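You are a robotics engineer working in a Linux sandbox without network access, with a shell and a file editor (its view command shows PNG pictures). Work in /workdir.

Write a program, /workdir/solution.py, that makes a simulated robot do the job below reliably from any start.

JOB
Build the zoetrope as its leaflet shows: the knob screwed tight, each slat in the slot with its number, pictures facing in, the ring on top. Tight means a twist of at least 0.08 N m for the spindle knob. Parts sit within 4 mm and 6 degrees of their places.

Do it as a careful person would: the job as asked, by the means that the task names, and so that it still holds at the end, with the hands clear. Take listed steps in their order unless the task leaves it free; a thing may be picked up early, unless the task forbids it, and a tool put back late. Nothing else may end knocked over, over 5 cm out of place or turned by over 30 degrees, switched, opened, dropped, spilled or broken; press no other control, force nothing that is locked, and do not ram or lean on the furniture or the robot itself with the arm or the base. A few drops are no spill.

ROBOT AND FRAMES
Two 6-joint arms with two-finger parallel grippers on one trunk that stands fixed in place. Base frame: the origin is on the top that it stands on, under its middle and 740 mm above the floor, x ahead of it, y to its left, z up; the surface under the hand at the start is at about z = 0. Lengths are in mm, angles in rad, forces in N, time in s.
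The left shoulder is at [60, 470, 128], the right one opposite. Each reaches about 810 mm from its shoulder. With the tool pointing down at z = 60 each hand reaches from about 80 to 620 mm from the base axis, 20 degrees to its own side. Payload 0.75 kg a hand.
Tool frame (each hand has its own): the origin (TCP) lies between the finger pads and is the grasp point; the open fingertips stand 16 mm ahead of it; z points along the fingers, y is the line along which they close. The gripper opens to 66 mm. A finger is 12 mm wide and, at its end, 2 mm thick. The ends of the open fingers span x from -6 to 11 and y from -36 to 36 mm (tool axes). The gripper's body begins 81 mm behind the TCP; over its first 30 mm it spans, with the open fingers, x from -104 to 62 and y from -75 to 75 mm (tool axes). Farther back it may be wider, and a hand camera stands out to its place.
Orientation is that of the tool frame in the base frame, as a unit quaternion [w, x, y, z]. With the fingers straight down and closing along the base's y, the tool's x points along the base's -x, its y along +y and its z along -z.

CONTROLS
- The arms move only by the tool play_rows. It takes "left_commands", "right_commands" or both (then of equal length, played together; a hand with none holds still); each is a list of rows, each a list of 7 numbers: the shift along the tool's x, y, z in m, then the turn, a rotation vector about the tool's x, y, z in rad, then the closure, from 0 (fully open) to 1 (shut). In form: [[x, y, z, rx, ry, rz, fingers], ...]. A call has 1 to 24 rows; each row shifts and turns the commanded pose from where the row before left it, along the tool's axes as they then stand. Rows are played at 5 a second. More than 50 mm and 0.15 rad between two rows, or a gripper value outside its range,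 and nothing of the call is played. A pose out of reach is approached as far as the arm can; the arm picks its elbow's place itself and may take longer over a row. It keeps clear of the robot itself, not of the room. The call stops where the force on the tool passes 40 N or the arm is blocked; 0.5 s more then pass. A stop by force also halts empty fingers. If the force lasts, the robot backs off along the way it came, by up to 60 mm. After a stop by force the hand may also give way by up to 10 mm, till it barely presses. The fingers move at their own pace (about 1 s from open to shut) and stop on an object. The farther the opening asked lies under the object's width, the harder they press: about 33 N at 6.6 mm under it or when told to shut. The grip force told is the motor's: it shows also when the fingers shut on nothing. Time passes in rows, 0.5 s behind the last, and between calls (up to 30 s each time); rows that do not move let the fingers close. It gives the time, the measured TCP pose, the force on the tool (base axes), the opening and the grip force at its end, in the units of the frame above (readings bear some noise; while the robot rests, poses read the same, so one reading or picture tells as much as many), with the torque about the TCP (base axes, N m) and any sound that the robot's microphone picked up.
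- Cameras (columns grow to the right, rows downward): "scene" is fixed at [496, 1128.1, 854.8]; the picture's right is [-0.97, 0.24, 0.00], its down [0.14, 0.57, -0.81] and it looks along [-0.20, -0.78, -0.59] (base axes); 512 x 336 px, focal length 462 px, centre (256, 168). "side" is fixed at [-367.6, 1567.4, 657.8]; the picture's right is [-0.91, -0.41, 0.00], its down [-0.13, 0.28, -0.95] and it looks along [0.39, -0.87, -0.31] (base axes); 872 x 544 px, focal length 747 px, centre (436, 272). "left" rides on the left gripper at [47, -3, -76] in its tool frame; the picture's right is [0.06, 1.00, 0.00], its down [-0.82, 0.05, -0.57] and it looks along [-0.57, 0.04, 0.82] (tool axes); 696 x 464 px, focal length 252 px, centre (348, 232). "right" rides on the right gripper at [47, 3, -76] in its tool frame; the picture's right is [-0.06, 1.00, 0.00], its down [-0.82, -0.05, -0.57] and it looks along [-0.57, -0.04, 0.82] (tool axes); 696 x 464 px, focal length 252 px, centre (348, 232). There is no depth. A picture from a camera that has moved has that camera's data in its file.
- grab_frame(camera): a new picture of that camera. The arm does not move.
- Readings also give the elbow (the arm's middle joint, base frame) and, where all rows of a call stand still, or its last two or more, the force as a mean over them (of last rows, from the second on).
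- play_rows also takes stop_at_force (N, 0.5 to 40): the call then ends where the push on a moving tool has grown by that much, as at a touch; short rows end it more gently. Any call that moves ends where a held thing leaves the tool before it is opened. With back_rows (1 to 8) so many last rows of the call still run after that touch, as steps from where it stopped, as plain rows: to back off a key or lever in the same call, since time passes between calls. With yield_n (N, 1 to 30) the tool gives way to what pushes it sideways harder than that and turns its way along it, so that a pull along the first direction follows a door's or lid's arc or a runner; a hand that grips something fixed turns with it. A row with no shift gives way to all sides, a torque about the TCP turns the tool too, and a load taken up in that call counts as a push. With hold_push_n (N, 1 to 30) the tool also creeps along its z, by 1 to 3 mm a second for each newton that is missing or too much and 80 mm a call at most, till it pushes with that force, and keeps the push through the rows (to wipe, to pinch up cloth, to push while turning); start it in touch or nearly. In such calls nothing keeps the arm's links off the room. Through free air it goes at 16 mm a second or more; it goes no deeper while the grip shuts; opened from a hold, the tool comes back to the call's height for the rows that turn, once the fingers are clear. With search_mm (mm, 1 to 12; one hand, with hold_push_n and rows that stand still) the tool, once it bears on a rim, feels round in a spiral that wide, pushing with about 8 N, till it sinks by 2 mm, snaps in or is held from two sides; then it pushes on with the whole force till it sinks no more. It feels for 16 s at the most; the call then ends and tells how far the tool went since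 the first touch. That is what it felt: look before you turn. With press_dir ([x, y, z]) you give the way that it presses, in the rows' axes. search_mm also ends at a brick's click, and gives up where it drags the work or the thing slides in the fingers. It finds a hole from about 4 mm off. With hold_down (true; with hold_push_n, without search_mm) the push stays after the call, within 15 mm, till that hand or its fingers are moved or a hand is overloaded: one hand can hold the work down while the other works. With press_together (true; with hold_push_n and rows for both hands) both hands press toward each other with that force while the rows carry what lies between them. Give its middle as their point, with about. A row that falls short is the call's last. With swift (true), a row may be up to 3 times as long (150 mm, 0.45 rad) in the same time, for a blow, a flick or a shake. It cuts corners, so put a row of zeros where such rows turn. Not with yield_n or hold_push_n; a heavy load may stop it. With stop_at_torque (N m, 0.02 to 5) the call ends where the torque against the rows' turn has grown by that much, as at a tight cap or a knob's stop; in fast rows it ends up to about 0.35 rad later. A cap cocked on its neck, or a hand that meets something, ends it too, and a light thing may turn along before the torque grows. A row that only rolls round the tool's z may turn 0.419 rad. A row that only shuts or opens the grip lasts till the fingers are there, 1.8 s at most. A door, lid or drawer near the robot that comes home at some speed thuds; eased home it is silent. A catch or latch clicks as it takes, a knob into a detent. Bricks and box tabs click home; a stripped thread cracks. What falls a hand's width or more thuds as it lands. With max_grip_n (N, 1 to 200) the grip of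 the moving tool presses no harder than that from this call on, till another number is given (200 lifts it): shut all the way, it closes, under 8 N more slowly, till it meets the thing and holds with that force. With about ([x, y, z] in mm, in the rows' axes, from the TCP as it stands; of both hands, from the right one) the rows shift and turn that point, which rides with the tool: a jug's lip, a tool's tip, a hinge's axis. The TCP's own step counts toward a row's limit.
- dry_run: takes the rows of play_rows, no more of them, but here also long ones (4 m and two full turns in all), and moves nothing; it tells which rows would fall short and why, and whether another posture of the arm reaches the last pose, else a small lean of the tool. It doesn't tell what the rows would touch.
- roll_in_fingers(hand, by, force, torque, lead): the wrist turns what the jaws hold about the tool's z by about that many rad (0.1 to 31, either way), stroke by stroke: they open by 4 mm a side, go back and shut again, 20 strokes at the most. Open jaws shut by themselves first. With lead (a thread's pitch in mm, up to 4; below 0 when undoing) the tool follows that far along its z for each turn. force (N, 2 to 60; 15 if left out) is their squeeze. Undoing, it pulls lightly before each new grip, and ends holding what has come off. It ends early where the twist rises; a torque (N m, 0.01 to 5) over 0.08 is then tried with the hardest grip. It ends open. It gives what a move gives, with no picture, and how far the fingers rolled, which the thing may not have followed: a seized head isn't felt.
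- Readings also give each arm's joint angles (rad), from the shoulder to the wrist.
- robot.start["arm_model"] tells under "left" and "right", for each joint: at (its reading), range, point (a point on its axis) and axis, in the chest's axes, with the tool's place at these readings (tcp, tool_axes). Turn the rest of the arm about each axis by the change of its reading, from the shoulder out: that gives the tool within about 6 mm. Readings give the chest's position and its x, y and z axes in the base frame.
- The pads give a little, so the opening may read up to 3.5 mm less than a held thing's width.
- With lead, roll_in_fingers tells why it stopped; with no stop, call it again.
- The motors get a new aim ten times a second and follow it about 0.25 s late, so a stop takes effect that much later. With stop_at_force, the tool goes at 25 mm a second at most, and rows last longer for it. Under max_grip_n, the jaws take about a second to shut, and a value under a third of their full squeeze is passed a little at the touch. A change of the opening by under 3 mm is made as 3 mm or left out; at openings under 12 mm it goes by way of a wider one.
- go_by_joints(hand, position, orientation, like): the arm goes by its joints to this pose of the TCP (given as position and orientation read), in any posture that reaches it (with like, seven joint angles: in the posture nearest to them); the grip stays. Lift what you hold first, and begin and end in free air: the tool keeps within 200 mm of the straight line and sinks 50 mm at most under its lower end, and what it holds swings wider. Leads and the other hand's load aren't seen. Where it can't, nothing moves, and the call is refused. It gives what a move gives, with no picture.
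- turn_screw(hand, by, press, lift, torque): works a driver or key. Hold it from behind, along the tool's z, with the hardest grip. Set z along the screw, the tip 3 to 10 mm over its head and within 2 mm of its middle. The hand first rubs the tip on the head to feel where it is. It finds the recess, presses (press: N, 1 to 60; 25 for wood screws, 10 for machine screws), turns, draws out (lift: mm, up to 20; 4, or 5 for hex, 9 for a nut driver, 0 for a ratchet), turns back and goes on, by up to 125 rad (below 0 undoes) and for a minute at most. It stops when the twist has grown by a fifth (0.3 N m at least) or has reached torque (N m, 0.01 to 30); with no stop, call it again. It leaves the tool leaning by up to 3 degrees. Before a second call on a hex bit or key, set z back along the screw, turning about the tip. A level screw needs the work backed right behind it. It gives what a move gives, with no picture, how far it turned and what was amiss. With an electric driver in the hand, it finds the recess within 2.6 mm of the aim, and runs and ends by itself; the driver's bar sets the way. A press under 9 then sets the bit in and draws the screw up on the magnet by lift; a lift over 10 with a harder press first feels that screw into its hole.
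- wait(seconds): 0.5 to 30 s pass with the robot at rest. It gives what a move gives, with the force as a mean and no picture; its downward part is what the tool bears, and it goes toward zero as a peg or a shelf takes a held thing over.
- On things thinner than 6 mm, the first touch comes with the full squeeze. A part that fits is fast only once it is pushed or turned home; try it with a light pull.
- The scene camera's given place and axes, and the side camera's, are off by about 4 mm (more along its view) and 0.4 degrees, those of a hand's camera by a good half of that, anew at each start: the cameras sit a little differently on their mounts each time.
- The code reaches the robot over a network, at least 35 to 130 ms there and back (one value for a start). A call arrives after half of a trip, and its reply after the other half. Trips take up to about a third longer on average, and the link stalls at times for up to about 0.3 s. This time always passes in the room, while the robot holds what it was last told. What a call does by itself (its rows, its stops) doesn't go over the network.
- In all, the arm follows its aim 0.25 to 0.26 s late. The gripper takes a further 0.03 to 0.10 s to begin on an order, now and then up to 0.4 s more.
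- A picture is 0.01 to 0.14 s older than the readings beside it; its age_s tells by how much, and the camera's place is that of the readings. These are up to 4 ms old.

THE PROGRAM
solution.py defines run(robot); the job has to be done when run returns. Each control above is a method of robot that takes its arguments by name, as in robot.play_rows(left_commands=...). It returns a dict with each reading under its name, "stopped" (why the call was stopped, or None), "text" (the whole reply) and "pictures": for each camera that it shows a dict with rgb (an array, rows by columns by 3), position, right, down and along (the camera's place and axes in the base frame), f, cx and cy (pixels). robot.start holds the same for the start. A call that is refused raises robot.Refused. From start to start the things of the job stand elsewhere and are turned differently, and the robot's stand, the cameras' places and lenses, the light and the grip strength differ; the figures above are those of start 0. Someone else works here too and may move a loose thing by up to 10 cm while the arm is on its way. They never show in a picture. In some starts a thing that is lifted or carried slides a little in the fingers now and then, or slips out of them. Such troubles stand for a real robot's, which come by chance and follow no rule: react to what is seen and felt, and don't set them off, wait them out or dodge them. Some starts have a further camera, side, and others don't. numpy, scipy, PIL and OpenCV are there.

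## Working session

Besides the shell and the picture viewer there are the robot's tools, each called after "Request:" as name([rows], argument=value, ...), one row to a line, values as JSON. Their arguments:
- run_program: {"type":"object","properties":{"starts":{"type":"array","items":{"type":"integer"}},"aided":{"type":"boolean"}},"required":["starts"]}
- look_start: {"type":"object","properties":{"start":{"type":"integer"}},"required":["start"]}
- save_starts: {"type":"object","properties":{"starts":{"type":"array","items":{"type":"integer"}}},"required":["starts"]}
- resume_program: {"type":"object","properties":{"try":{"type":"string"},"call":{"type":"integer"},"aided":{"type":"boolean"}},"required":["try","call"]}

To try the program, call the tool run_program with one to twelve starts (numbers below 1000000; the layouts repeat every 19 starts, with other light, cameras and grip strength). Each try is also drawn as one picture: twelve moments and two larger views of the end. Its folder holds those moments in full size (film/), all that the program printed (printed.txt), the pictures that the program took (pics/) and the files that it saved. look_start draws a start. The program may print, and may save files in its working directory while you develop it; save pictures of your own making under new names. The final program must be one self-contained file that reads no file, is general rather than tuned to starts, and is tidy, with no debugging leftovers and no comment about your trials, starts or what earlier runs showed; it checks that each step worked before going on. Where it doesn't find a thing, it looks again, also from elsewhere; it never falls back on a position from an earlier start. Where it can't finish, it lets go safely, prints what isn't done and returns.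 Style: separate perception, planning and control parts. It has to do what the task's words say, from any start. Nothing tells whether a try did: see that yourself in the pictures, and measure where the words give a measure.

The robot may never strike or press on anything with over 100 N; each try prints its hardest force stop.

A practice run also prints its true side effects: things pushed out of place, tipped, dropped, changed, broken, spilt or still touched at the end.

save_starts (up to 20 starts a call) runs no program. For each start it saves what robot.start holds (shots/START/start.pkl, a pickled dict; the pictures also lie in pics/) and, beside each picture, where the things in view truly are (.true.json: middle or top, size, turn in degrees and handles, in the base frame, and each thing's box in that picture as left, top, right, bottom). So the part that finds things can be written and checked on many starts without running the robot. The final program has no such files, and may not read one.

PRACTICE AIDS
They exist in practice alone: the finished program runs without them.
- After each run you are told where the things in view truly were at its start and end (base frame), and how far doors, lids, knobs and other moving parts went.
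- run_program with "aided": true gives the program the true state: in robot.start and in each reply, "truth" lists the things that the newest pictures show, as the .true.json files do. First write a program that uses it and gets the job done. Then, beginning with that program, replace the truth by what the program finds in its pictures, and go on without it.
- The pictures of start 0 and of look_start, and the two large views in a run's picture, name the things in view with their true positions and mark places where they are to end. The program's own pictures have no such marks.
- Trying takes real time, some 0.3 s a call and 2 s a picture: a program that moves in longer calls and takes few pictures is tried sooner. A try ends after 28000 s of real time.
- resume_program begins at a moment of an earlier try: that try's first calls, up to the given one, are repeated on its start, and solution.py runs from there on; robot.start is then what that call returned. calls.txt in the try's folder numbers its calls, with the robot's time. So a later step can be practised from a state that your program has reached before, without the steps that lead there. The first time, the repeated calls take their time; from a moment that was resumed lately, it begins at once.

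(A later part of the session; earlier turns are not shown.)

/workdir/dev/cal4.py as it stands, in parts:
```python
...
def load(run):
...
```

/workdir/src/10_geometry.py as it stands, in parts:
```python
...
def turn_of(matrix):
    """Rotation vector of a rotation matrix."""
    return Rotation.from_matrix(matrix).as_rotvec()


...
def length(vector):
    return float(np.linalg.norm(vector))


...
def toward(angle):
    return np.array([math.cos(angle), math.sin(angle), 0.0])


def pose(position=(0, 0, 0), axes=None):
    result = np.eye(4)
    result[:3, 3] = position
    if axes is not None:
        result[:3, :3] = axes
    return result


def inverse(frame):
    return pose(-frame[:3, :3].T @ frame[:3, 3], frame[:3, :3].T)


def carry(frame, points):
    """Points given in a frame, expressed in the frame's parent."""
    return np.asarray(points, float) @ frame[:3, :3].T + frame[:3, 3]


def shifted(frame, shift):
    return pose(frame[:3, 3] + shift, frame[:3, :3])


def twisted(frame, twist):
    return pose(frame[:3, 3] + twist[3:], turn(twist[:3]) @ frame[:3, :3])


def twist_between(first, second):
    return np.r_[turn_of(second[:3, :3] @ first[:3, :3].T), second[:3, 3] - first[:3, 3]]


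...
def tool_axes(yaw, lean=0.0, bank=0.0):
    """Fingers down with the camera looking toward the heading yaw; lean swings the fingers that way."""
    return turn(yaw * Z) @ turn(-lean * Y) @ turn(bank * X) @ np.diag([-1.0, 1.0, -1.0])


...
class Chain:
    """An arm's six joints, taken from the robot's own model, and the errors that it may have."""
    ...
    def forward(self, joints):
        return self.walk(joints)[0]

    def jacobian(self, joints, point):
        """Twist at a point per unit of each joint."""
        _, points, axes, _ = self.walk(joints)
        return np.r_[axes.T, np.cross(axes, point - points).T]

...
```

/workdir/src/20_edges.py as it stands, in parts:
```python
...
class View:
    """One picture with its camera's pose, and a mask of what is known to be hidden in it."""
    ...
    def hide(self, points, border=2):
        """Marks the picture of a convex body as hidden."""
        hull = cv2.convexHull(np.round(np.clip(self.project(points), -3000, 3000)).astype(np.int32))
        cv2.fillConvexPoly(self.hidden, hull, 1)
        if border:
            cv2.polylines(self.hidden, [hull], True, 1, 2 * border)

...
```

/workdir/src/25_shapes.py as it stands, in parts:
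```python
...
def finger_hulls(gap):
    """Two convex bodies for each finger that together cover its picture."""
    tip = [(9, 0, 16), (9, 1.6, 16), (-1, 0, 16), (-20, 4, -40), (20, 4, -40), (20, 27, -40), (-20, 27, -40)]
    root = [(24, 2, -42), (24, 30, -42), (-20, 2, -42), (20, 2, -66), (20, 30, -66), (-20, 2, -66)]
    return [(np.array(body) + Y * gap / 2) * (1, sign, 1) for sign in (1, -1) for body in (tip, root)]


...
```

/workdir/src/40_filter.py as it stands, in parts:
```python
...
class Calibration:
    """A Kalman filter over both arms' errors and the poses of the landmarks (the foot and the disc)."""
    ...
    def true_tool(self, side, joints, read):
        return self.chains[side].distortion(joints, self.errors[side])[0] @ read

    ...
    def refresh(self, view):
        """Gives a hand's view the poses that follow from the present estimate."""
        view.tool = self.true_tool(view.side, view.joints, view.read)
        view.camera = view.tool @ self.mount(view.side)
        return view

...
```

```bash
cd /workdir; cat dev/vis0.py dev/base0.py dev/cal4.py; cat solution.py | tail -50; python -c "
import pickle
s=pickle.load(open('shots/0/start.pkl','rb'))
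print(s.keys()); print(s['arm_model']['left'])
print({k:(v if k!='rgb' else v.shape) for k,v in s['pictures']['left'].items()})
"; cat shots/0/pics/*scene.true.json | head -60
```

```text
import cv2, numpy as np, pickle
from scipy.spatial.transform import Rotation as Rot
from scipy.optimize import least_squares
def rv(v): return cv2.Rodrigues(np.asarray(v,float))[0]
class View:
    def __init__(s, pic):
        s.rgb = pic['rgb']; s.f = pic['f']; s.c = np.array([pic['cx'] - .5, pic['cy'] - .5])
        s.R = Rot.from_matrix(np.array([pic['right'], pic['down'], pic['along']]).T).as_matrix(); s.t = np.array(pic['position'], float)
        s.img = s.rgb.astype(np.float32); s.gray = s.img.mean(2)
    def proj(s, P, R=None, t=None):
        R = s.R if R is None else R; t = s.t if t is None else t
        q = (np.asarray(P) - t) @ R
        return q[..., :2] / q[..., 2:] * s.f + s.c
    def ray(s, uv):
        uv = np.asarray(uv, float); d = np.concatenate([(uv - s.c) / s.f, np.ones(uv.shape[:-1] + (1,))], -1)
        return d @ s.R.T
    def onz(s, uv, z):
        d = s.ray(uv); return s.t + d * ((z - s.t[2]) / d[..., 2:])
def samp(img, uv):
    uv = np.asarray(uv, np.float32)
    return cv2.remap(img, uv[..., 0], uv[..., 1], cv2.INTER_CUBIC, borderMode=cv2.BORDER_REPLICATE)
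def edges(img, uv, n, reach, pol):
    """strongest step along n (pol=+1: brighter toward +n; 0 either)"""
    s = np.arange(-reach - 1, reach + 1.01, 0.5)
    pr = samp(img, uv[:, None] + s[None, :, None] * n[:, None])
    g = pr[:, 2:] - pr[:, :-2]
    if g.ndim == 3: g = np.linalg.norm(g, axis=2)
    else: g = g * pol if np.any(pol) else np.abs(g)
    s = s[1:-1]; i = np.clip(g[:, 1:-1].argmax(1) + 1, 1, len(s) - 2); k = np.arange(len(i))
    a, b, c = g[k, i - 1], g[k, i], g[k, i + 1]
    ok = (b >= a) & (b >= c)
    d = s[i] + 0.5 * np.clip(0.5 * (a - c) / np.minimum(a - 2 * b + c, -1e-6), -1, 1)
    h, w = img.shape[:2]
    ok &= (uv[:, 0] > 3) & (uv[:, 0] < w - 4) & (uv[:, 1] > 3) & (uv[:, 1] < h - 4)
    return d, b * ok
def circle(r, z, n=48):
    a = np.arange(n) * 2 * np.pi / n; u = np.c_[np.cos(a), np.sin(a), 0 * a]
    return u * r + [0, 0, z], np.c_[-u[:, 1], u[:, 0], 0 * a], u
def normals(v, P, T, N, R=None, t=None):
    uv = v.proj(P, R, t); tt = v.proj(P + 0.1 * T, R, t) - uv
    n = np.c_[-tt[:, 1], tt[:, 0]]; n /= np.linalg.norm(n, axis=1)[:, None] + 1e-12
    n *= np.sign(((v.proj(P + 0.1 * N, R, t) - uv) * n).sum(1))[:, None]
    return uv, n
def draw(v, uvs, out, box=None, k=3):
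    im = cv2.resize(v.rgb, None, fx=k, fy=k, interpolation=cv2.INTER_CUBIC)
    for uv, col in zip(uvs, [(0,255,255),(255,0,255),(0,0,255),(0,255,0)]*9):
        for p in uv:
            if np.all(np.abs(p) < 5000): cv2.circle(im, (int((p[0] + .5) * k), int((p[1] + .5) * k)), 1, col, -1)
    if box: im = im[box[1]*k:box[3]*k, box[0]*k:box[2]*k]
    if out: cv2.imwrite(out, im[..., ::-1])
    return im
def frames(run, side=None):
    L = pickle.load(open(f'/workdir/runs/{run}/log.pkl', 'rb')); out = []; last = L[0][2]
    for n, k, r, tag in L[1:]:
        if 'left_position' in r: last = r
        if n == 'grab_frame' and (side is None or k['camera'] == side): out.append((View(r['pictures'][k['camera']]), last, r, tag))
    return L[0][2], out
def slots_model(r=68., L=31., W=4., n=6):
    P,T,N=[],[],[]
    for k in range(12):
        a=-k*np.pi/6; u=np.array([np.cos(a),np.sin(a),0]); t=np.array([-np.sin(a),np.cos(a),0])
        for s in (1,-1):
            for x in np.linspace(-.4,.4,n): P.append(u*(r+s*W/2)+t*x*L);T.append(t);N.append(u*s)
            for x in (-.1,.1): P.append(u*(r+x*W)+t*s*L/2);T.append(u);N.append(t*s)
    return np.array(P),np.array(T),np.array(N)
def slot_blobs(v,z):
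    g=cv2.GaussianBlur(v.gray,(0,0),0.7); bg=cv2.morphologyEx(g,cv2.MORPH_CLOSE,np.ones((17,17),np.uint8))
    n,lab,st,_=cv2.connectedComponentsWithStats(((g<0.55*bg)&(bg>70)).astype(np.uint8))
    out=[]
    for i in range(1,n):
        if not 12<st[i,4]<2500: continue
        yy,xx=np.nonzero(lab[st[i,1]:st[i,1]+st[i,3],st[i,0]:st[i,0]+st[i,2]]==i); uv=np.c_[xx+st[i,0],yy+st[i,1]]
        if (v.ray(uv)[:,2]>-0.1).any(): continue
        P=v.onz(uv,z)[:,:2]; w,e=np.linalg.eigh(np.cov(P.T)); w=np.sqrt(12*np.abs(w))
        if 23<w[1]<40 and w[0]<7: out.append((P.mean(0),e[:,0],uv.mean(0)))
    return out
def find_disc(v,z):
    B=slot_blobs(v,z)
    if len(B)<4: return None
    C=np.array([[b[0]+s*68*b[1] for s in (1,-1)] for b in B]).reshape(-1,2)
    d=np.linalg.norm(C[:,None]-C[None],axis=2); i=(d<16).sum(1).argmax(); m=np.nonzero(d[i]<16)[0]
    if len(m)<4: return None
    c=C[m].mean(0); B=[B[j//2] for j in m]
    a=np.array([np.arctan2(*(b[0]-c)[::-1]) for b in B]); y=np.angle(np.exp(12j*a).mean())/12
    k=np.round((a-y)/(np.pi/6))
    return c,y,k,np.array([b[2] for b in B])
import numpy as np, time, pickle
from scipy.spatial.transform import Rotation as Rot
np.set_printoptions(precision=2, suppress=True, linewidth=200)
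DOWN = np.diag([-1.0, 1.0, -1.0])
def q2R(q): return Rot.from_quat([q[1], q[2], q[3], q[0]]).as_matrix()
def Rz(a): return Rot.from_euler('z', a, degrees=True).as_matrix()
def Ry(a): return Rot.from_euler('y', a, degrees=True).as_matrix()
def Rx(a): return Rot.from_euler('x', a, degrees=True).as_matrix()
class Arm:
    def __init__(s, robot, side):
        s.robot, s.side = robot, side
        s.take(robot.start); s.grip = 0.0
        s.cp, s.cR = s.p.copy(), s.R.copy()
    def take(s, r):
        s.r = r
        s.p = np.array(r[s.side + '_position'], float); s.R = q2R(r[s.side + '_orientation'])
        s.F = np.array(r[s.side + '_contact_force']); s.M = np.array(r[s.side + '_moment'])
        s.gap = r[s.side + '_finger_gap']; s.q = np.array(r[s.side + '_joint angles'])
    def rows(s, p, R, step=30., turn=0.12, grip=None, p0=None, R0=None):
        if grip is not None: s.grip = grip
        p0 = s.cp if p0 is None else p0; R0 = s.cR if R0 is None else R0
        rv = Rot.from_matrix(R0.T @ R).as_rotvec()
        n = max(1, int(np.ceil(max(np.linalg.norm(p - p0) / step, np.linalg.norm(rv) / turn))))
        out = []
        for i in range(n):
            Ri = R0 @ Rot.from_rotvec(rv * i / n).as_matrix()
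            out.append(list(Ri.T @ (p - p0) / n / 1000) + list(rv / n) + [s.grip])
        return out
    def play(s, rows, **k):
        for i in range(0, len(rows), 24):
            r = s.robot.play_rows(**{s.side + '_commands': [[float(x) for x in w] for w in rows[i:i + 24]]}, **k)
            s.take(r)
            if r['stopped']: print('STOPPED', r['stopped']); break
        return r
    def go(s, p, R, step=30., turn=0.12, grip=None, **k):
        p = np.array(p, float)
        r = s.play(s.rows(p, R, step, turn, grip), **k)
        s.cp, s.cR = p, R
        print(s.side, 'go', p, 'err', s.p - p, 'rot', np.degrees(Rot.from_matrix(s.R @ R.T).as_rotvec()), 'F', s.F, 't', r['t'], list(r.get('pictures', {})))
        return r
exec(open('dev/load.py').read())
from scipy.optimize import least_squares
def load(run):
    L=pickle.load(open(f'runs/{run}/log.pkl','rb')); st=L[0][2]; chest=pose(st['chest position'])
    C=Calibration({s:Chain(st['arm_model'][s],chest) for s in SIDES}); V=[]; last=st; B=[]
    for n,k,r,tag in L[1:]:
        if 'left_position' in r: last=r
        if n=='grab_frame':
            p=r['pictures']['left']; cam=pose(p['position'],Rotation.from_matrix(np.array([p['right'],p['down'],p['along']]).T).as_matrix())
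            v=View(p,cam); v.side='left'; v.joints=np.array(last['left_joint angles'])[Chain.USED]; v.read=cam@inverse(CAMERA['left']); B.append(v.read[:3,3]-last['left_position']); V.append(v)
    print('bias',np.mean(B,0),np.std(B,0))
    for v in V:
        v.read=shifted(v.read,-np.mean(B,0)); C.refresh(v)
    return st,C,V
FV=[]
for run in ('004_start4','004_start7'):
    st,C,V=load(run); T={t['name']:t for t in st['truth']}
    ch=C.chains['left']; print('ik',np.abs(ch.solve(ch.forward(V[3].joints))-V[3].joints).max())
    v=View(st['pictures']['left'],C.mount('left')); f=fit_outline([v],lambda e:finger_outline(66),np.eye(4),spread(.3*DEG,2.5),(10,6,3,2,1.5)); print('fingers',f.share,C.observe_fingers('left',f),C.errors['left'][48:]*[57,57,57,1,1,1])
    D=pose((*T['slotted disc']['centre'][:2],9),turn((T['slotted disc']['yaw']+90)*DEG*Z)); C.set_landmark('disc',D,spread((.01*DEG,.01*DEG,.3*DEG),(.3,.3,.1)))
    am,R,c0=pickle.load(open(f'tmp/cal_{run}.pkl','rb')); out=[]
    for v in V:
        C.refresh(v); guess=None
        for r in R:
            if length(r['tr']-v.read[:3,3]-v.read[:3,:3]@CAMERA['left'][:3,3])<2 and r['nb']>6 and length(turn_of(r['Rr']@(v.read@CAMERA['left'])[:3,:3].T))<1e-3: guess=v.camera@inverse(pose(r['tr']+r['x'][3:],turn(r['x'][:3])@r['Rr']))@D
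        if guess is None: continue
        for h in finger_hulls(66): v.hide(carry(v.tool,h))
        f=fit_outline([v],disc_outline,C.landmarks['disc'],C.doubt(v,D[:3,3],'disc'),guess=guess); d=twist_between(C.landmarks['disc'],f.pose)
        ok=C.observe(v,'disc',f); out.append((round(length(d[3:]),2),round(C.misfit),round(f.share,2)))
    print(out[:36]); print(C.errors['left'][:12]/DEG,C.errors['left'][48:]*[57,57,57,1,1,1])
    F=pose((*T['zoetrope foot']['centre'][:2],0)); vs=[C.refresh(v) for v in V[:36] if v.shows(v.project(F[:3,3]+rim(12)*50)).mean()>.6]
    FV.append((F,vs))
names=['FOOT_RADIUS','FOOT_RIM','COLLAR_RADIUS','COLLAR_TOP','SPINDLE_RADIUS']
def setp(p): globals().update(dict(zip(names,p)))
p=np.array([globals()[n] for n in names]+[0,0,0,0.])
for reach in (4,3,2,1.5,1.5):
    A=[];b=[];w=[]
    for k,(F,vs) in enumerate(FV):
        F=shifted(F,[*p[5+2*k:7+2*k],0])
        for v in vs:
            setp(p[:5]); eye=carry(inverse(F),v.eye); o=placed(foot_outline(eye),F); m=v.shows(v.project(o.points)); g,s,ww=edge_terms(v,o,F[:3,3],reach); J=np.zeros((len(g),9)); J[:,5+2*k:7+2*k]=s[:,3:5]; ok=True
            for i in range(5):
                q=p[:5].copy();q[i]+=1e-5;setp(q); o2=placed(foot_outline(eye),F); J[:,i]=(((o2.points-o.points)[m])*s[:,3:]).sum(1)*1e5
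            A.append(J);b.append(g);w.append(ww)
    A,b,w=map(np.concatenate,(A,b,w)); p+=least_squares(lambda x:(A@x-b)*np.sqrt(w),np.zeros(9),loss='cauchy',f_scale=.4).x; print(p,np.median(np.abs(b[w>0])))
setp(p[:5]); ims=[]
for k,(F,vs) in enumerate(FV):
    F=shifted(F,[*p[5+2*k:7+2*k],0]); vs.sort(key=lambda v:length(v.eye-F[:3,3]))
    ims+=[overlay(v,[pts(foot_outline,F,v)],around(v,F[:3,3]+35*Z,95),2,.7) for v in vs[:4]]
sheet(ims,4)
    def __getattr__(s, n):
        def f(**k):
            r = getattr(s.robot, n)(**k); LOG.append((n, k, r, s.__dict__.get('tag'))); return r
        return f
def dump(): pickle.dump(LOG, open('log.pkl', 'wb'))
def truth(r, name): return [t for t in r['truth'] if name in t['name']]
CAM = {'left': (np.array([47, -3, -76.]), np.array([[0.06, 1, 0], [-0.82, 0.05, -0.57], [-0.57, 0.04, 0.82]]).T),
       'right': (np.array([47, 3, -76.]), np.array([[-0.06, 1, 0], [-0.82, -0.05, -0.57], [-0.57, -0.04, 0.82]]).T)}
def look(side, P, R, d, u=348, v=100):
    c, Rc = CAM[side]; ray = Rc @ np.array([(u - 348) / 251.5, (v - 232) / 251.5, 1]); ray /= np.linalg.norm(ray)
    return np.array(P) - R @ (c + d * ray)
def run(robot):
    robot = Spy(robot)
    try: go(robot)
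    finally: dump()
def gq(A, K, q, n=None, lab='', hold=0):
    q0 = A.qc; n = n or max(1, int(np.ceil(np.abs(q - q0).max() / 0.04)))
    rows = []
    for i in range(n):
        p, R = K.fk(q0 + (q - q0) * (i + 1) / n)[:2]
        rows += A.rows(p, R, 49, 0.149); A.cp, A.cR = p, R
    rows += [[0]*6+[A.grip]]*hold
    A.qc = q.copy(); A.robot.tag = (lab, q.copy())
    return A.play(rows)
def go(robot):
    L, R = Arm(robot, 'left'), Arm(robot, 'right')
    K = Kin(robot.start['arm_model']['left'], np.array(robot.start['chest position']))
    R.go([300, -300, 246], DOWN)
    L.qc = K.ik(L.cp, L.cR, L.q)[0]
    q0 = K.ik(np.array([300, 100, 180.]), DOWN, L.q)[0]
    one = np.array([1, 1, 0, 1, 1, 1, 1.])
    gq(L, K, q0, lab='go')
    for i in range(10): gq(L, K, q0, lab='zero')
    for d in [1] * 30 + [-1] * 45: gq(L, K, L.qc + d * 0.001 * one, lab='all1')
    for d in [1] * 25: gq(L, K, L.qc + d * 0.001 * np.eye(7)[0], lab='j0')
    rng = np.random.default_rng(0)
    for n, hold, lab in ((1, 0, 'r1'), (1, 3, 'r1h'), (6, 1, 'r6')):
        for i in range(40):
            gq(L, K, q0 + rng.uniform(-.025, .025, 7) * one, n=n, lab=lab, hold=hold)
    for i in range(15):
        q = q0 + rng.uniform(-.025, .025, 7) * one; rows = []
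        for a in (1, -.85, .7, -.58, .46, -.36, .26, -.16, .08, 0, 0):
            p, Rr = K.fk(q + a * np.array([.012, .02, 0, .02, .012, .012, .012]))[:2]; rows += L.rows(p, Rr, 49, .149); L.cp, L.cR = p, Rr
        L.qc = q; robot.tag = ('dither', q.copy()); L.play(rows)
    robot.tag = ('pics', 0)
    for g in (0, .3, .6, .95, 1):
        L.go(L.cp, L.cR, grip=g); L.play([[0]*6+[g]]*4); robot.grab_frame(camera='left'); print(g, L.gap)
    L.go([300, 90, 180], DOWN, grip=0.5)
    R.go([270, -60, 200], Rz(80) @ Ry(-60) @ DOWN); robot.grab_frame(camera='right')
    L.go([300, 90, 180], Rz(-90) @ DOWN); robot.grab_frame(camera='right')
dict_keys(['stopped', 'text', 't', 'left_position', 'left_orientation', 'left_contact_force', 'left_moment', 'left_finger_gap', 'left_finger_force', 'left_joint angles', 'left_elbow', 'right_position', 'right_orientation', 'right_contact_force', 'right_moment', 'right_finger_gap', 'right_finger_force', 'right_joint angles', 'right_elbow', 'chest position', 'chest axes', 'pictures', 'arm_model'])
{'at': [0.28274, -0.07173, 0.0, 1.5968, -0.00157, 1.63136, 0.28065], 'range': [[-3.05433, 3.05433], [-1.81514, 1.22173], [0.0, 0.0], [0.03491, 3.10669], [-3.05433, 3.05433], [-1.8326, 2.19911], [-3.05433, 3.05433]], 'point': [[60.0, 470.0, -48.0], [60.0, 470.0, 0.0], [60.0, 470.0, 0.0], [96.4, 459.4, 303.5], [288.2, 403.7, 312.7], [384.2, 375.8, 317.2], [382.7, 376.4, 212.5]], 'axis': [[0.0, 0.0, -1.0], [0.279, 0.9603, 0.0], [0.0, 0.0, 0.0], [0.279, 0.9603, 0.0], [-0.9593, 0.2787, -0.0457], [0.2789, 0.9603, 0.0016], [0.0138, -0.0057, 0.9999]], 'slides': [False, False, False, False, False, False, False], 'tcp': [381.5, 377.0, 117.5], 'tool_axes': [[-0.9999, 0.0011, 0.013], [0.0012, 1.0, 0.0057], [-0.013, 0.0057, -0.9999]]}
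{'position': array([334.9, 374.6, 321.9]), 'right': array([-0.0575,  0.9984,  0.0073]), 'down': array([0.824 , 0.0433, 0.5648]), 'along': array([ 0.5635,  0.0385, -0.8251]), 'f': 251.5, 'cx': 348.0, 'cy': 232.0, 'age_s': 0.038, 'rgb': (464, 696, 3)}
{"time_s": 0.0, "things": [{"name": "zoetrope foot", "centre": [236.0, 46.0, 47.0], "size": [124.0, 124.0, 95.0], "yaw": -91.0, "tilt": 0, "foot_top_z": [0.0, 95.0], "box": [233, 152, 272, 191]}, {"name": "brass bearing", "centre": [360.0, 229.0, 15.0], "size": [26.0, 26.0, 12.0], "yaw": 140.0, "tilt": 0, "foot_top_z": [9.0, 21.0], "box": [217, 216, 227, 226]}, {"name": "slotted disc", "centre": [153.0, 249.0, 22.0], "size": [156.0, 156.0, 26.0], "yaw": 136.0, "tilt": 7, "foot_top_z": [-4.0, 47.0], "box": [270, 193, 328, 235]}, {"name": "white spacer", "centre": [376.0, 77.0, 6.0], "size": [19.0, 19.0, 12.0], "yaw": -6.0, "tilt": 0, "foot_top_z": [0.0, 12.0], "box": [204, 186, 210, 194]}, {"name": "picture slat", "centre": [396.0, -218.0, 52.0], "size": [30.0, 3.0, 85.0], "yaw": -89.0, "tilt": 1, "foot_top_z": [9.0, 94.0], "box": [184, 114, 188, 136]}, {"name": "picture slat", "centre": [411.0, 366.0, 52.0], "size": [30.0, 3.0, 85.0], "yaw": -90.0, "tilt": 0, "foot_top_z": [9.0, 94.0], "box": [208, 235, 214, 266]}, {"name": "picture slat", "centre": [400.0, -380.0, 52.0], "size": [30.0, 3.0, 85.0], "yaw": -89.0, "tilt": 1, "foot_top_z": [9.0, 94.0], "box": [177, 92, 181, 114]}, {"name": "picture slat", "centre": [411.0, 204.0, 52.0], "size": [30.0, 3.0, 85.0], "yaw": -90.0, "tilt": 0, "foot_top_z": [9.0, 94.0], "box": [198, 192, 203, 221]}, {"name": "picture slat", "centre": [411.0, 474.0, 52.0], "size": [30.0, 3.0, 85.0], "yaw": -90.0, "tilt": 0, "foot_top_z": [9.0, 94.0], "box": [217, 269, 222, 302]}, {"name": "picture slat",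 "centre": [395.0, -164.0, 52.0], "size": [30.0, 3.0, 85.0], "yaw": -89.0, "tilt": 1, "foot_top_z": [9.0, 94.0]}, {"name": "picture slat", "centre": [411.0, 312.0, 52.0], "size": [30.0, 3.0, 85.0], "yaw": -90.0, "tilt": 0, "foot_top_z": [9.0, 94.0], "box": [205, 219, 210, 250]}, {"name": "picture slat", "centre": [399.0, -326.0, 52.0], "size": [30.0, 3.0, 85.0], "yaw": -89.0, "tilt": 1, "foot_top_z": [9.0, 94.0], "box": [180, 99, 183, 121]}, {"name": "picture slat", "centre": [411.0, 420.0, 52.0], "size": [30.0, 3.0, 85.0], "yaw": -90.0, "tilt": 0, "foot_top_z": [9.0, 94.0], "box": [212, 251, 218, 283]}, {"name": "picture slat", "centre": [394.0, -110.0, 52.0], "size": [30.0, 3.0, 85.0], "yaw": -89.0, "tilt": 1, "foot_top_z": [9.0, 94.0]}, {"name": "picture slat", "centre": [398.0, -272.0, 52.0], "size": [30.0, 3.0, 85.0], "yaw": -89.0, "tilt": 1, "foot_top_z": [9.0, 94.0], "box": [182, 106, 185, 129]}, {"name": "picture slat", "centre": [411.0, 258.0, 52.0], "size": [30.0, 3.0, 85.0], "yaw": -90.0, "tilt": 0, "foot_top_z": [9.0, 94.0], "box": [201, 205, 206, 235]}]}
```

View /workdir/start0/pics/000_scene.png

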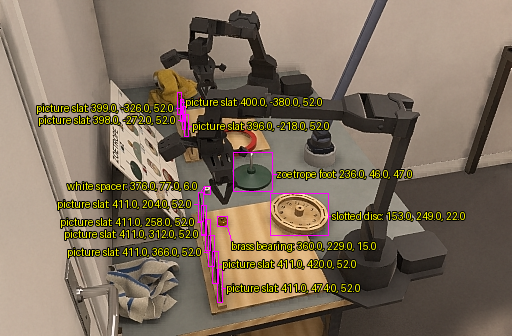

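View /workdir/start0/pics/000_left.png

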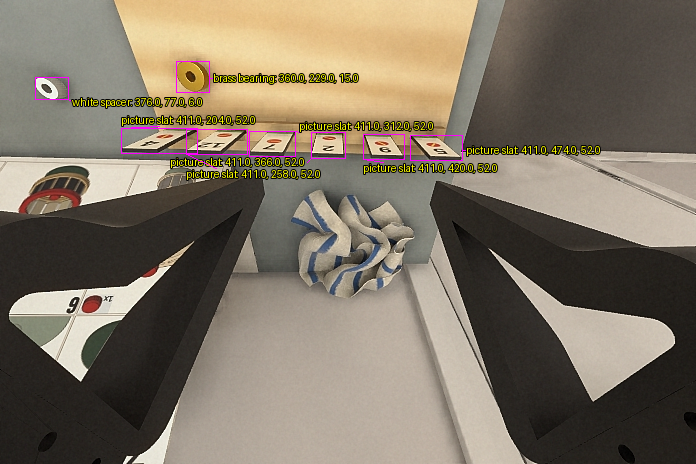

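View /workdir/start0/pics/000_right.png

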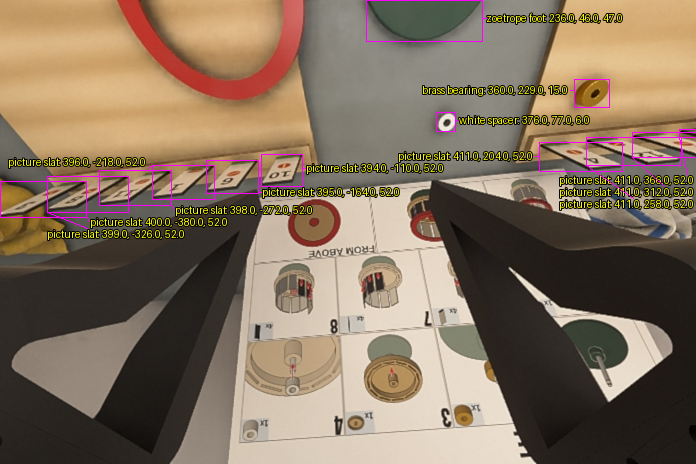

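```bash
cd /workdir; cat > dev/lay.py <<'E'
import json,glob,pickle,numpy as np
for s in range(19):
    T={}; S=set()
    for f in glob.glob(f'shots/{s}/pics/*.true.json'):
        for t in json.load(open(f))['things']:
            if 'slat' in t['name']: S.add(tuple(t['centre'][:2]))
            else: T[t['name'].split()[-1]]=(*[int(c) for c in t['centre']],int(t['tilt']))
    S=sorted(S,key=lambda p:p[1]); st=pickle.load(open(f'shots/{s}/start.pkl','rb'))
    print(s,' '.join(f"{k[:3]}{v}".replace(' ','') for k,v in sorted(T.items())),'R',S[0],'L',S[-1],len(S),[int(c) for c in st['left_position']],[int(c) for c in st['right_position']],list(st['pictures'])[3:])
E
python dev/lay.py | sed 's/\.0//g'; python -c "
import pickle
s=pickle.load(open('shots/0/start.pkl','rb')); print(s['text'])"
```

```text
0 bea(360,229,15,0) dis(153,249,22,7) foo(236,46,47,0) spa(376,77,6,0) R (400, -380) L (411, 474) 12 [381, 377, 245] [349, -50, 246] ['side']
1 bea(268,428,15,0) dis(274,234,22,0) foo(325,26,47,0) spa(459,216,15,0) R (497, -395) L (485, 463) 12 [286, 207, 301] [286, -35, 265] ['side']
2 bea(198,327,6,0) dis(228,208,21,6) foo(324,34,47,0) spa(208,412,9,90) R (499, -416) L (475, 480) 12 [325, 263, 281] [340, -90, 243] ['side']
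3 bea(500,504,6,0) dis(137,232,20,5) foo(240,34,47,0) spa(227,457,15,0) R (403, -415) L (411, 474) 12 [309, 282, 316] [341, -87, 243] ['side']
4 bea(215,426,6,0) dis(255,282,22,0) foo(352,42,47,0) spa(290,400,15,0) R (480, -412) L (507, 480) 12 [275, 221, 325] [286, -40, 283] ['side']
5 bea(254,453,15,0) dis(311,319,22,0) foo(266,95,47,0) spa(113,248,6,0) R (430, -360) L (461, 524) 12 [300, 290, 270] [287, -27, 243] ['side']
6 bea(337,438,15,0) dis(227,248,21,6) foo(318,49,47,0) spa(242,394,15,0) R (511, -406) L (500, 464) 12 [345, 235, 245] [344, -77, 243] ['side']
7 bea(292,445,15,0) dis(330,267,22,0) foo(336,25,47,0) spa(205,411,9,90) R (511, -406) L (477, 474) 12 [402, 324, 244] [349, -45, 243] ['side']
8 bea(512,482,6,0) dis(246,247,22,0) foo(216,34,47,0) spa(319,112,6,0) R (400, -422) L (398, 451) 12 [361, 305, 271] [287, -21, 242] ['side']
9 boa(396,339,11,0) dis(249,420,21,6) foo(350,39,47,0) kno(409,-301,18,0) rin(320,-173,17,0) spa(701,278,6,0) R (501, -284) L (511, 474) 10 [338, 244, 245] [340, -94, 243] ['side']
10 bea(268,149,6,0) dis(271,302,22,0) foo(356,34,47,0) spa(314,183,15,0) R (502, -389) L (511, 474) 12 [278, 218, 319] [347, -60, 243] ['side']
11 bea(313,499,15,0) dis(261,269,22,0) foo(215,48,47,0) spa(27,148,6,0) R (377, -416) L (411, 474) 12 [340, 242, 245] [350, -50, 243] ['side']
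12 bea(411,476,15,0) dis(225,301,22,6) foo(317,60,47,0) spa(246,423,15,0) R (499, -368) L (488, 451) 12 [411, 368, 244] [287, -25, 243] ['side']
13 bea(241,526,15,0) dis(284,321,22,0) foo(307,90,47,0) spa(163,242,9,90) R (451, -333) L (427, 530) 12 [360, 369, 245] [395, -470, 203] ['side']
14 bea(123,290,6,0) dis(261,269,22,0) foo(237,59,47,0) spa(109,345,6,0) R (398, -418) L (411, 474) 12 [292, 300, 331] [350, -48, 243] ['side']
15 bea(428,229,15,0) dis(242,399,22,0) foo(314,6,47,0) spa(632,456,6,0) R (501, -411) L (491, 460) 12 [307, 174, 244] [348, -58, 243] ['side']
16 bea(222,68,6,0) dis(237,285,22,0) foo(324,32,47,0) spa(284,416,15,0) R (494, -405) L (485, 480) 12 [301, 183, 244] [285, -49, 285] ['side']
17 bea(360,519,6,0) dis(265,235,22,0) foo(335,10,47,0) spa(191,411,6,0) R (490, -413) L (511, 474) 12 [304, 178, 245] [342, -88, 244] ['side']
18 bea(472,192,15,0) dis(244,388,21,6) foo(360,9,47,0) spa(388,130,6,0) R (487, -393) L (506, 479) 12 [282, 213, 295] [345, -71, 243] ['side']
t: 0.0
left_position: [381.7, 377.0, 245.6]
left_orientation: [-0.006, 0.001, 1.0, 0.003]
left_contact_force: [-0.7, 0.7, -0.1]
left_moment: [0.0, 0.01, -0.01]
left_finger_gap: 66.1
left_finger_force: 0.0
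left_joint angles: [0.283, -0.072, 0.0, 1.597, -0.002, 1.632, 0.281]
left_elbow: [96.2, 459.0, 432.0]
right_position: [349.9, -50.8, 246.0]
right_orientation: [-0.002, -0.002, 1.0, -0.002]
right_contact_force: [0.3, 1.0, -0.1]
right_moment: [0.01, 0.04, -0.02]
right_finger_gap: 66.1
right_finger_force: 0.1
right_joint angles: [0.965, 0.703, 0.0, 0.431, 0.0, 2.016, 0.962]
right_elbow: [195.9, -272.9, 318.1]
chest position: [0.1, 0.0, 127.9]
chest axes: [[1.0, 0.0, 0.0], [0.0, 1.0, 0.0], [0.0, 0.0, 1.0]]
```

View /workdir/start0/pics/000_side.png

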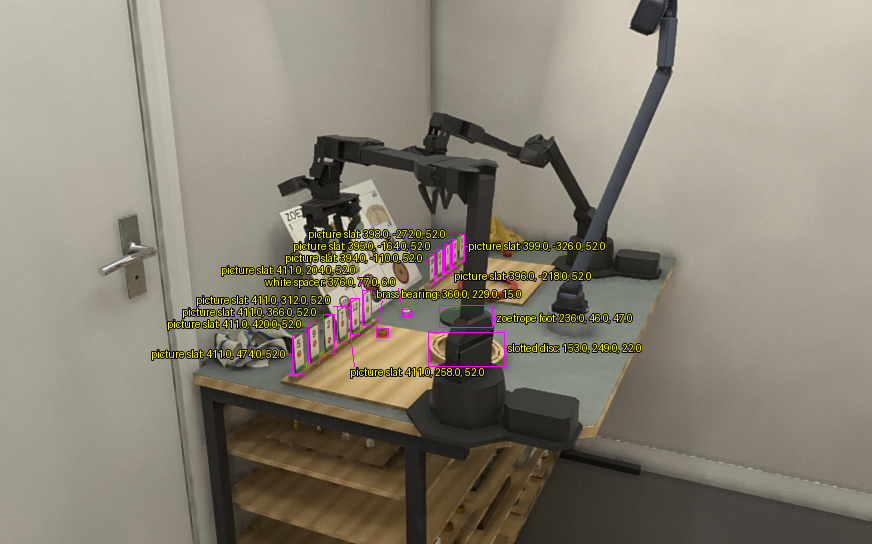

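```bash
cd /workdir; cat > dev/t1.py <<'E'
exec(open('dev/load.py').read())
L=pickle.load(open('runs/005_start2/log.pkl','rb')); st=L[0][2]; ch=Chain(st['arm_model']['left'],pose(st['chest position']))
def rd(r):
    w,x,y,z=r['left_orientation']; T=pose(r['left_position'],Rotation.from_quat([x,y,z,w]).as_matrix()); q=np.array(r['left_joint angles'])[Chain.USED]
    W=np.r_[[1/.0006]*3,[1/.05]*3]; J=ch.jacobian(q,T[:3,3]); e=twist_between(ch.forward(q),T)
    d=np.linalg.lstsq(np.r_[J*W[:,None],np.eye(6)/.0006],np.r_[e*W,np.zeros(6)],rcond=None)[0]
    return q+d,d,e-J@d
np.set_printoptions(precision=1)
D=[];q0=None;k=0
for n,a,r,tag in L[1:]:
    if tag and tag[0] in('zero','all1','j0','r1','r1h','r6','dither'):
        q,d,res=rd(r); D.append(np.r_[d*1e3,res*[1e3,1e3,1e3,1,1,1]]); c=tag[1][Chain.USED]
        if q0 is None: q0=c
        k+=1
        if tag[0]=='all1' and k%2==0: print(np.round((c-q0)[0]*1e3),(q-q0)*1e3)
print(np.mean(D,0),np.std(D,0))
for lab in ('r1','r1h','r6'):
    R=[]; prev=None
    for n,a,r,tag in L[1:]:
        if tag and tag[0]==lab:
            q=rd(r)[0]; c=tag[1][Chain.USED]
            if prev is not None: R.append(np.r_[c-prev,q-prev,q-c]*1e3)
            prev=q
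    R=np.array(R)
    for j in range(6):
        o=R[np.argsort(R[:,j])]; 
        if lab=='r1' and j in (0,1,4): print(lab,j,' '.join(f'{a:.0f}:{b:.1f}' for a,b in o[:,[j,6+j]]))
E
python dev/t1.py
```

```text
2.0 [-0.   0.7 -3.4 -2.8  4.2 -3.5]
4.0 [ 0.4  1.2 -3.1 -2.3  4.6 -1.2]
6.0 [ 1.5  4.1 -2.7  2.3 10.4  1.2]
8.0 [ 6.7  4.3  1.7  2.2 10.4  4.2]
10.0 [6.  5.3 2.  7.2 9.8 4.7]
12.0 [ 9.7  9.1  4.   6.9 14.4  8.6]
14.0 [11.1 14.1  7.9  6.8 20.4 10.3]
16.0 [13.6 14.7  7.5  6.5 19.9 13. ]
18.0 [14.8 16.6  6.7 11.8 24.  13.5]
20.0 [19.1 18.4 10.2 12.  27.2 16.6]
22.0 [18.9 18.7 10.4 16.9 27.1 17.4]
24.0 [19.  22.9 11.3 17.3 30.1 16.4]
26.0 [23.9 23.1 17.9 18.6 28.6 21.3]
28.0 [23.4 26.1 19.1 23.3 35.3 21.9]
30.0 [25.9 26.3 22.  22.5 36.  24.2]
28.0 [25.9 26.3 22.9 22.5 34.9 24.2]
26.0 [25.5 27.3 22.  22.1 38.2 23.9]
24.0 [25.3 28.8 20.1 22.5 31.4 22.8]
22.0 [24.1 29.  17.5 22.8 32.7 21.2]
20.0 [20.8 28.  17.6 22.3 27.5 16. ]
18.0 [20.5 27.8 14.9 14.8 25.6 15.2]
16.0 [19.  27.7 13.8 15.5 25.7 15.4]
14.0 [18.2 27.5 12.9  8.8 21.7 15.3]
12.0 [13.6 26.9 10.4  8.7 13.4  9.5]
10.0 [11.  26.3  9.8  9.2 13.   6.1]
8.0 [ 9.5 25.6  8.9  3.4 14.   5.6]
6.0 [ 8.8 25.1  6.8  3.  11.6  4.3]
4.0 [ 5.5 24.6  3.5  2.8 12.2  1.1]
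2.0 [ 3.8 22.5  2.4  0.8  6.6  0.4]
0.0 [ 2.8 21.7 -1.2  0.4  6.4 -1.2]
-2.0 [ 1.8 17.2 -4.1 -2.2 -0.5 -1.6]
-4.0 [ 0.8 16.1 -3.8 -7.8 -0.3 -2.9]
-6.0 [-0.8 15.9 -6.1 -7.8  3.  -4.2]
-8.0 [-2.3 14.4 -5.9 -9.8 -4.1 -4.8]
-10.0 [ -3.8  12.6  -7.  -11.2  -5.3  -6.5]
-12.0 [ -6.7  11.2 -13.5 -11.3  -5.6 -11. ]
-14.0 [ -8.8   5.6 -15.  -12.7 -11.9 -10. ]
[-0.3 -0.2  0.1 -0.1  0.1 -0.2 -0.1  0.  -0.2  0.   0.   0. ] [0.6 0.6 0.5 0.5 0.5 0.5 0.6 0.6 0.5 0.  0.  0. ]
r1 0 -38:-33.0 -34:-28.6 -32:-27.6 -30:-24.5 -29:-21.2 -28:-21.6 -25:-19.2 -24:-18.7 -23:-18.5 -23:-17.8 -21:-10.6 -20:-15.4 -14:-5.7 -8:-0.4 -5:0.1 -5:-0.3 -4:-0.1 -3:-0.0 -2:-0.6 -2:1.2 -1:1.4 1:0.2 1:3.5 2:2.0 2:2.8 2:1.7 3:2.3 8:8.9 9:10.9 10:11.0 12:15.1 16:20.1 17:17.3 18:22.6 19:19.7 22:26.0 23:27.8 23:25.0 37:44.1
r1 1 -48:-20.2 -45:-17.6 -41:-9.9 -31:-7.5 -29:-2.0 -22:0.0 -21:-0.4 -20:0.6 -18:1.2 -17:0.8 -17:1.6 -17:0.2 -15:-0.5 -15:0.5 -15:1.6 -15:-0.7 -15:1.2 -14:-3.0 -13:0.7 -13:0.4 -12:-0.9 -12:0.4 -8:-0.3 -7:0.7 -7:0.4 -2:3.0 -2:2.6 0:4.8 1:6.9 2:1.8 2:3.5 2:2.7 2:3.0 4:3.0 4:5.0 5:2.3 8:11.4 9:10.4 13:11.8
r1 4 -49:-34.7 -38:-33.0 -33:-20.6 -29:-19.5 -24:-16.9 -21:-10.4 -20:-10.5 -19:-12.1 -18:-10.0 -16:-6.1 -15:-6.8 -13:-7.5 -12:0.1 -8:-6.5 -7:0.9 -4:-0.8 -3:-0.2 -3:1.7 -2:-0.2 -0:7.5 -0:5.4 0:-0.8 1:3.4 2:0.4 2:4.0 3:5.1 4:3.3 4:3.3 5:5.3 6:3.0 10:8.0 12:14.5 12:7.6 13:12.5 18:15.3 22:19.4 25:26.7 26:25.6 30:27.6
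```

```bash
cd /workdir; cat > src/60_arm.py <<'E'


# ======================================================================================
# Control: one arm
# ======================================================================================

class Trouble(Exception):
    """A step that did not work."""


class Arm:
    """Moves one hand through true poses, making up for its joints' friction and errors."""

    SLACK = np.array([3, 10, 7, 3, 3, 3]) / 1000    # a joint stops this far short of its aim,
    SAG = np.array([0, 8, 0, 0, 0, 0]) / 1000       # and gravity adds this
    JITTER = np.array([2, 2.5, 2.5, 2, 2, 2]) / 1000
    SUBSETS = [np.array(bits) for bits in itertools.product((False, True), repeat=6)]

    def __init__(self, robot, side, calibration):
        self.robot, self.side, self.calibration = robot, side, calibration
        self.chain = calibration.chains[side]
        self.closure = 0.0
        self.camera_offsets = []
        self.take(robot.start)
        self.aim = self.joints.copy()

    def take(self, reply):
        """Stores a reply's readings, with the joint angles refined by the tool's finer pose reading."""
        w, x, y, z = reply[self.side + "_orientation"]
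        read = pose(reply[self.side + "_position"], Rotation.from_quat([x, y, z, w]).as_matrix())
        joints = np.array(reply[self.side + "_joint angles"])[Chain.USED]
        weights = np.repeat([1.0, 0.012], 3)
        slopes = np.r_[self.chain.jacobian(joints, read[:3, 3]) * weights[:, None], np.eye(6)]
        misfit = np.r_[twist_between(self.chain.forward(joints), read) * weights, np.zeros(6)]
        self.joints = joints + np.linalg.lstsq(slopes, misfit, rcond=None)[0]
        self.read = pose(read[:3, 3], self.chain.forward(self.joints)[:3, :3])
        self.gap = reply[self.side + "_finger_gap"]
        self.force = np.array(reply[self.side + "_contact_force"])
        return reply

    @property
    def tool(self):
        return self.calibration.true_tool(self.side, self.joints, self.read)

    def joints_for(self, tool, margin=0.03):
        joints = self.calibration.joints_for(self.side, tool, margin)
        if joints is None:
            raise Trouble(f"the {self.side} hand cannot reach {np.round(tool[:3, 3])}")
        return joints

    def look(self):
        """A new picture from this hand, with the fingers masked."""
        picture = self.robot.grab_frame(camera=self.side)["pictures"][self.side]
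        axes = np.array([picture["right"], picture["down"], picture["along"]]).T
        read = pose(picture["position"], Rotation.from_matrix(axes).as_matrix()) @ inverse(CAMERA[self.side])
        self.camera_offsets.append(read[:3, 3] - self.read[:3, 3])
        view = View(picture, None)
        view.side, view.joints, view.gap = self.side, self.joints, self.gap
        view.read = shifted(read, -np.median(self.camera_offsets, axis=0))
        self.calibration.refresh(view)
        for hull in finger_hulls(self.gap):
            view.hide(carry(view.tool, hull))
        return view

    def call(self, control, **arguments):
        """A control that leaves the commanded pose where the arm has got to."""
        reply = self.take(getattr(self.robot, control)(**arguments))
        self.aim = self.joints - self.SAG
        return reply

    def play(self, aims, **options):
        """Commands these joint angles, one row each. False where the arm was stopped."""
        for first in range(0, len(aims), 24):
            poses = [self.chain.forward(aim) for aim in [self.aim, *aims[first:first + 24]]]
            steps = [inverse(before) @ after for before, after in zip(poses, poses[1:])]
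            rows = [[*map(float, np.r_[step[:3, 3] / 1000, turn_of(step[:3, :3])]), self.closure] for step in steps]
            self.reply = self.take(self.robot.play_rows(**{self.side + "_commands": rows}, **options))
            if self.reply["stopped"]:
                self.aim = self.joints - self.SAG
                return False
            self.aim = np.array(aims[first:first + 24][-1])
        return True

    def paced(self, corners, speed):
        """Joint angles along a polyline, one for each row, easing in and out; speed is in mm a row."""
        fine = [corners[0]]
        for before, after in zip(corners, corners[1:]):
            count = 1 + int(np.abs(after - before).max() / 0.1)
            fine += [before + (after - before) * (i + 1) / count for i in range(count)]
        poses = [self.chain.forward(joints) for joints in fine]
        twists = [twist_between(before, after) for before, after in zip(poses, poses[1:])]
        rows = np.r_[0, np.cumsum([max(length(t[3:]) / speed, length(t[:3]) / min(0.11, speed / 150), 1e-6)
                                   for t in twists])]
        ramp = [0.4, 0.7] if rows[-1] > 3 else []
        shares = np.cumsum(ramp + [1.0] * math.ceil(rows[-1] - 2 * sum(ramp)) + ramp[::-1])
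        return np.array([np.interp(shares / shares[-1] * rows[-1], rows, joint) for joint in np.array(fine).T]).T

    def follow(self, corners, speed=35.0, free=True, **options):
        """Takes the joints through these readings; a move in free air also corrects the idea of the aim."""
        path = self.paced([self.joints, *corners], speed)
        way, aims = np.clip((self.aim + self.SAG - self.joints) / self.SLACK, -1, 1), []
        for before, after in zip([self.joints, *path], path):
            way = np.clip(way + (after - before) / 0.002, -1, 1)
            aims.append(after + way * self.SLACK - self.SAG)
        done = self.play(aims, **options)
        if done and free:
            self.aim = self.aim + 0.8 * (self.joints - path[-1])
        return done

    def glide(self, tool, speed=15.0, free=True, **options):
        """Moves the tool along a straight line."""
        start = self.tool
        twist = twist_between(start, tool)
        count = 1 + int(max(length(twist[3:]) / 15, length(twist[:3]) / 0.1))
        corners = [self.joints_for(twisted(start, twist * (i + 1) / count)) for i in range(count)]
        return self.follow(corners, speed, free, **options)

    def nudge(self, change, rows=1, free=True, **options):
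        """Moves some joints a little and lets the others rest."""
        wanted = self.joints + change
        start = self.joints + np.sign(change) * self.SLACK - self.SAG
        done = self.play([start + change * (i + 1) / rows for i in range(rows)], **options)
        if done and free:
            self.aim = self.aim + 0.5 * (self.joints - wanted) * (change != 0)
        return done

    def settle(self, tool, tolerance, point=(0, 0, 0), tries=8):
        """Corrects the pose with as few joints as will do. The tolerance is a twist at a point of the tool."""
        for attempt in range(tries + 1):
            now, wanted = self.tool @ pose(point), tool @ pose(point)
            error = twist_between(now, wanted) / tolerance
            if np.abs(error).max() < 1 or attempt == tries:
                return np.abs(error).max() < 1
            if length(wanted[:3, 3] - now[:3, 3]) > 15:
                self.glide(tool)
                continue
            slopes = self.chain.jacobian(self.joints, now[:3, 3]) / np.asarray(tolerance)[:, None]
            options = []
            for subset in self.SUBSETS[1:]:
                change = np.zeros(6)
                change[subset] = np.linalg.lstsq(np.r_[slopes[:, subset], np.eye(subset.sum()) / 0.05],
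                                                 np.r_[error, np.zeros(subset.sum())], rcond=None)[0]
                jitter = ((slopes * self.JITTER)[:, subset] ** 2).sum()
                options.append((length(error - slopes @ change) ** 2 + 0.15 * jitter, change))
            self.nudge(min(options, key=lambda option: option[0])[1])

    def set_gap(self, gap, **options):
        """Opens or shuts the fingers and waits for them."""
        self.closure = float(np.clip(1 - gap / FULL_GAP, 0, 1))
        self.play([self.aim] * 3, **options)
E
cat > dev/spy.py <<'E'


import pickle, traceback
np.set_printoptions(precision=2, suppress=True, linewidth=200)
LOG = []
class Spy:
    def __init__(s, robot):
        s.robot = robot; s.start = robot.start; s.Refused = robot.Refused; s.tag = None; s.last = robot.start; s.truths = {}
        LOG.append(('start', {}, robot.start, None)); s.note(robot.start)
    def note(s, r):
        for t in r.get('truth') or []: s.truths[t['name']] = t
    def __getattr__(s, n):
        def f(**k):
            r = getattr(s.robot, n)(**k); LOG.append((n, k, r, s.tag)); s.note(r)
            if r.get('stopped'): print('   stopped:', len(LOG) - 1, r['stopped'])
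            return r
        return f
def dump(): pickle.dump(LOG, open('log.pkl', 'wb'))
def run(robot):
    robot = Spy(robot)
    try: go(robot)
    except Exception: traceback.print_exc(file=__import__('sys').stdout)
    finally: dump()
E
cat > dev/build.sh <<'E'
#!/bin/bash
# usage: dev/build.sh [experiment files]  (none: the final program)
cd /workdir
if [ $# -eq 0 ]; then cat src/*.py > solution.py
else (cat src/*.py; echo; echo 'final_run = globals().get("run")'; cat dev/spy.py "$@") > solution.py; fi
python -m py_compile solution.py && wc -l solution.py
E
chmod +x dev/build.sh
cat > dev/e5.py <<'E'
def go(robot):
    st = robot.start; C = Calibration({s: Chain(st['arm_model'][s], pose(st['chest position'])) for s in SIDES})
    A = {s: Arm(robot, s, C) for s in SIDES}
    def at(a, hd, r, z, lean, yaw=None):
        p = a.chain.shoulder * (1, 1, 0) + r * toward(hd) + z * Z
        T = pose(p, tool_axes(hd if yaw is None else yaw, lean))
        robot.tag = ('want', a.joints_for(T)); a.follow([a.joints_for(T)])
        print(a.side, twist_between(T, a.tool) * [57, 57, 57, 1, 1, 1]); return a.look()
    for s, sg in (('right', 1), ('left', -1)):
        a = A[s]; a.glide(shifted(a.tool, Z * 0), 30)
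        for hd, r, z, lean in ((75, 330, 320, 5), (65, 230, 320, -10), (15, 230, 320, -10), (15, 330, 320, 10), (30, 350, 340, 35), (0, 280, 300, 0)):
            at(a, sg * hd * DEG, r, z, lean * DEG)
E
dev/build.sh dev/e5.py
```

```text
695 solution.py
```

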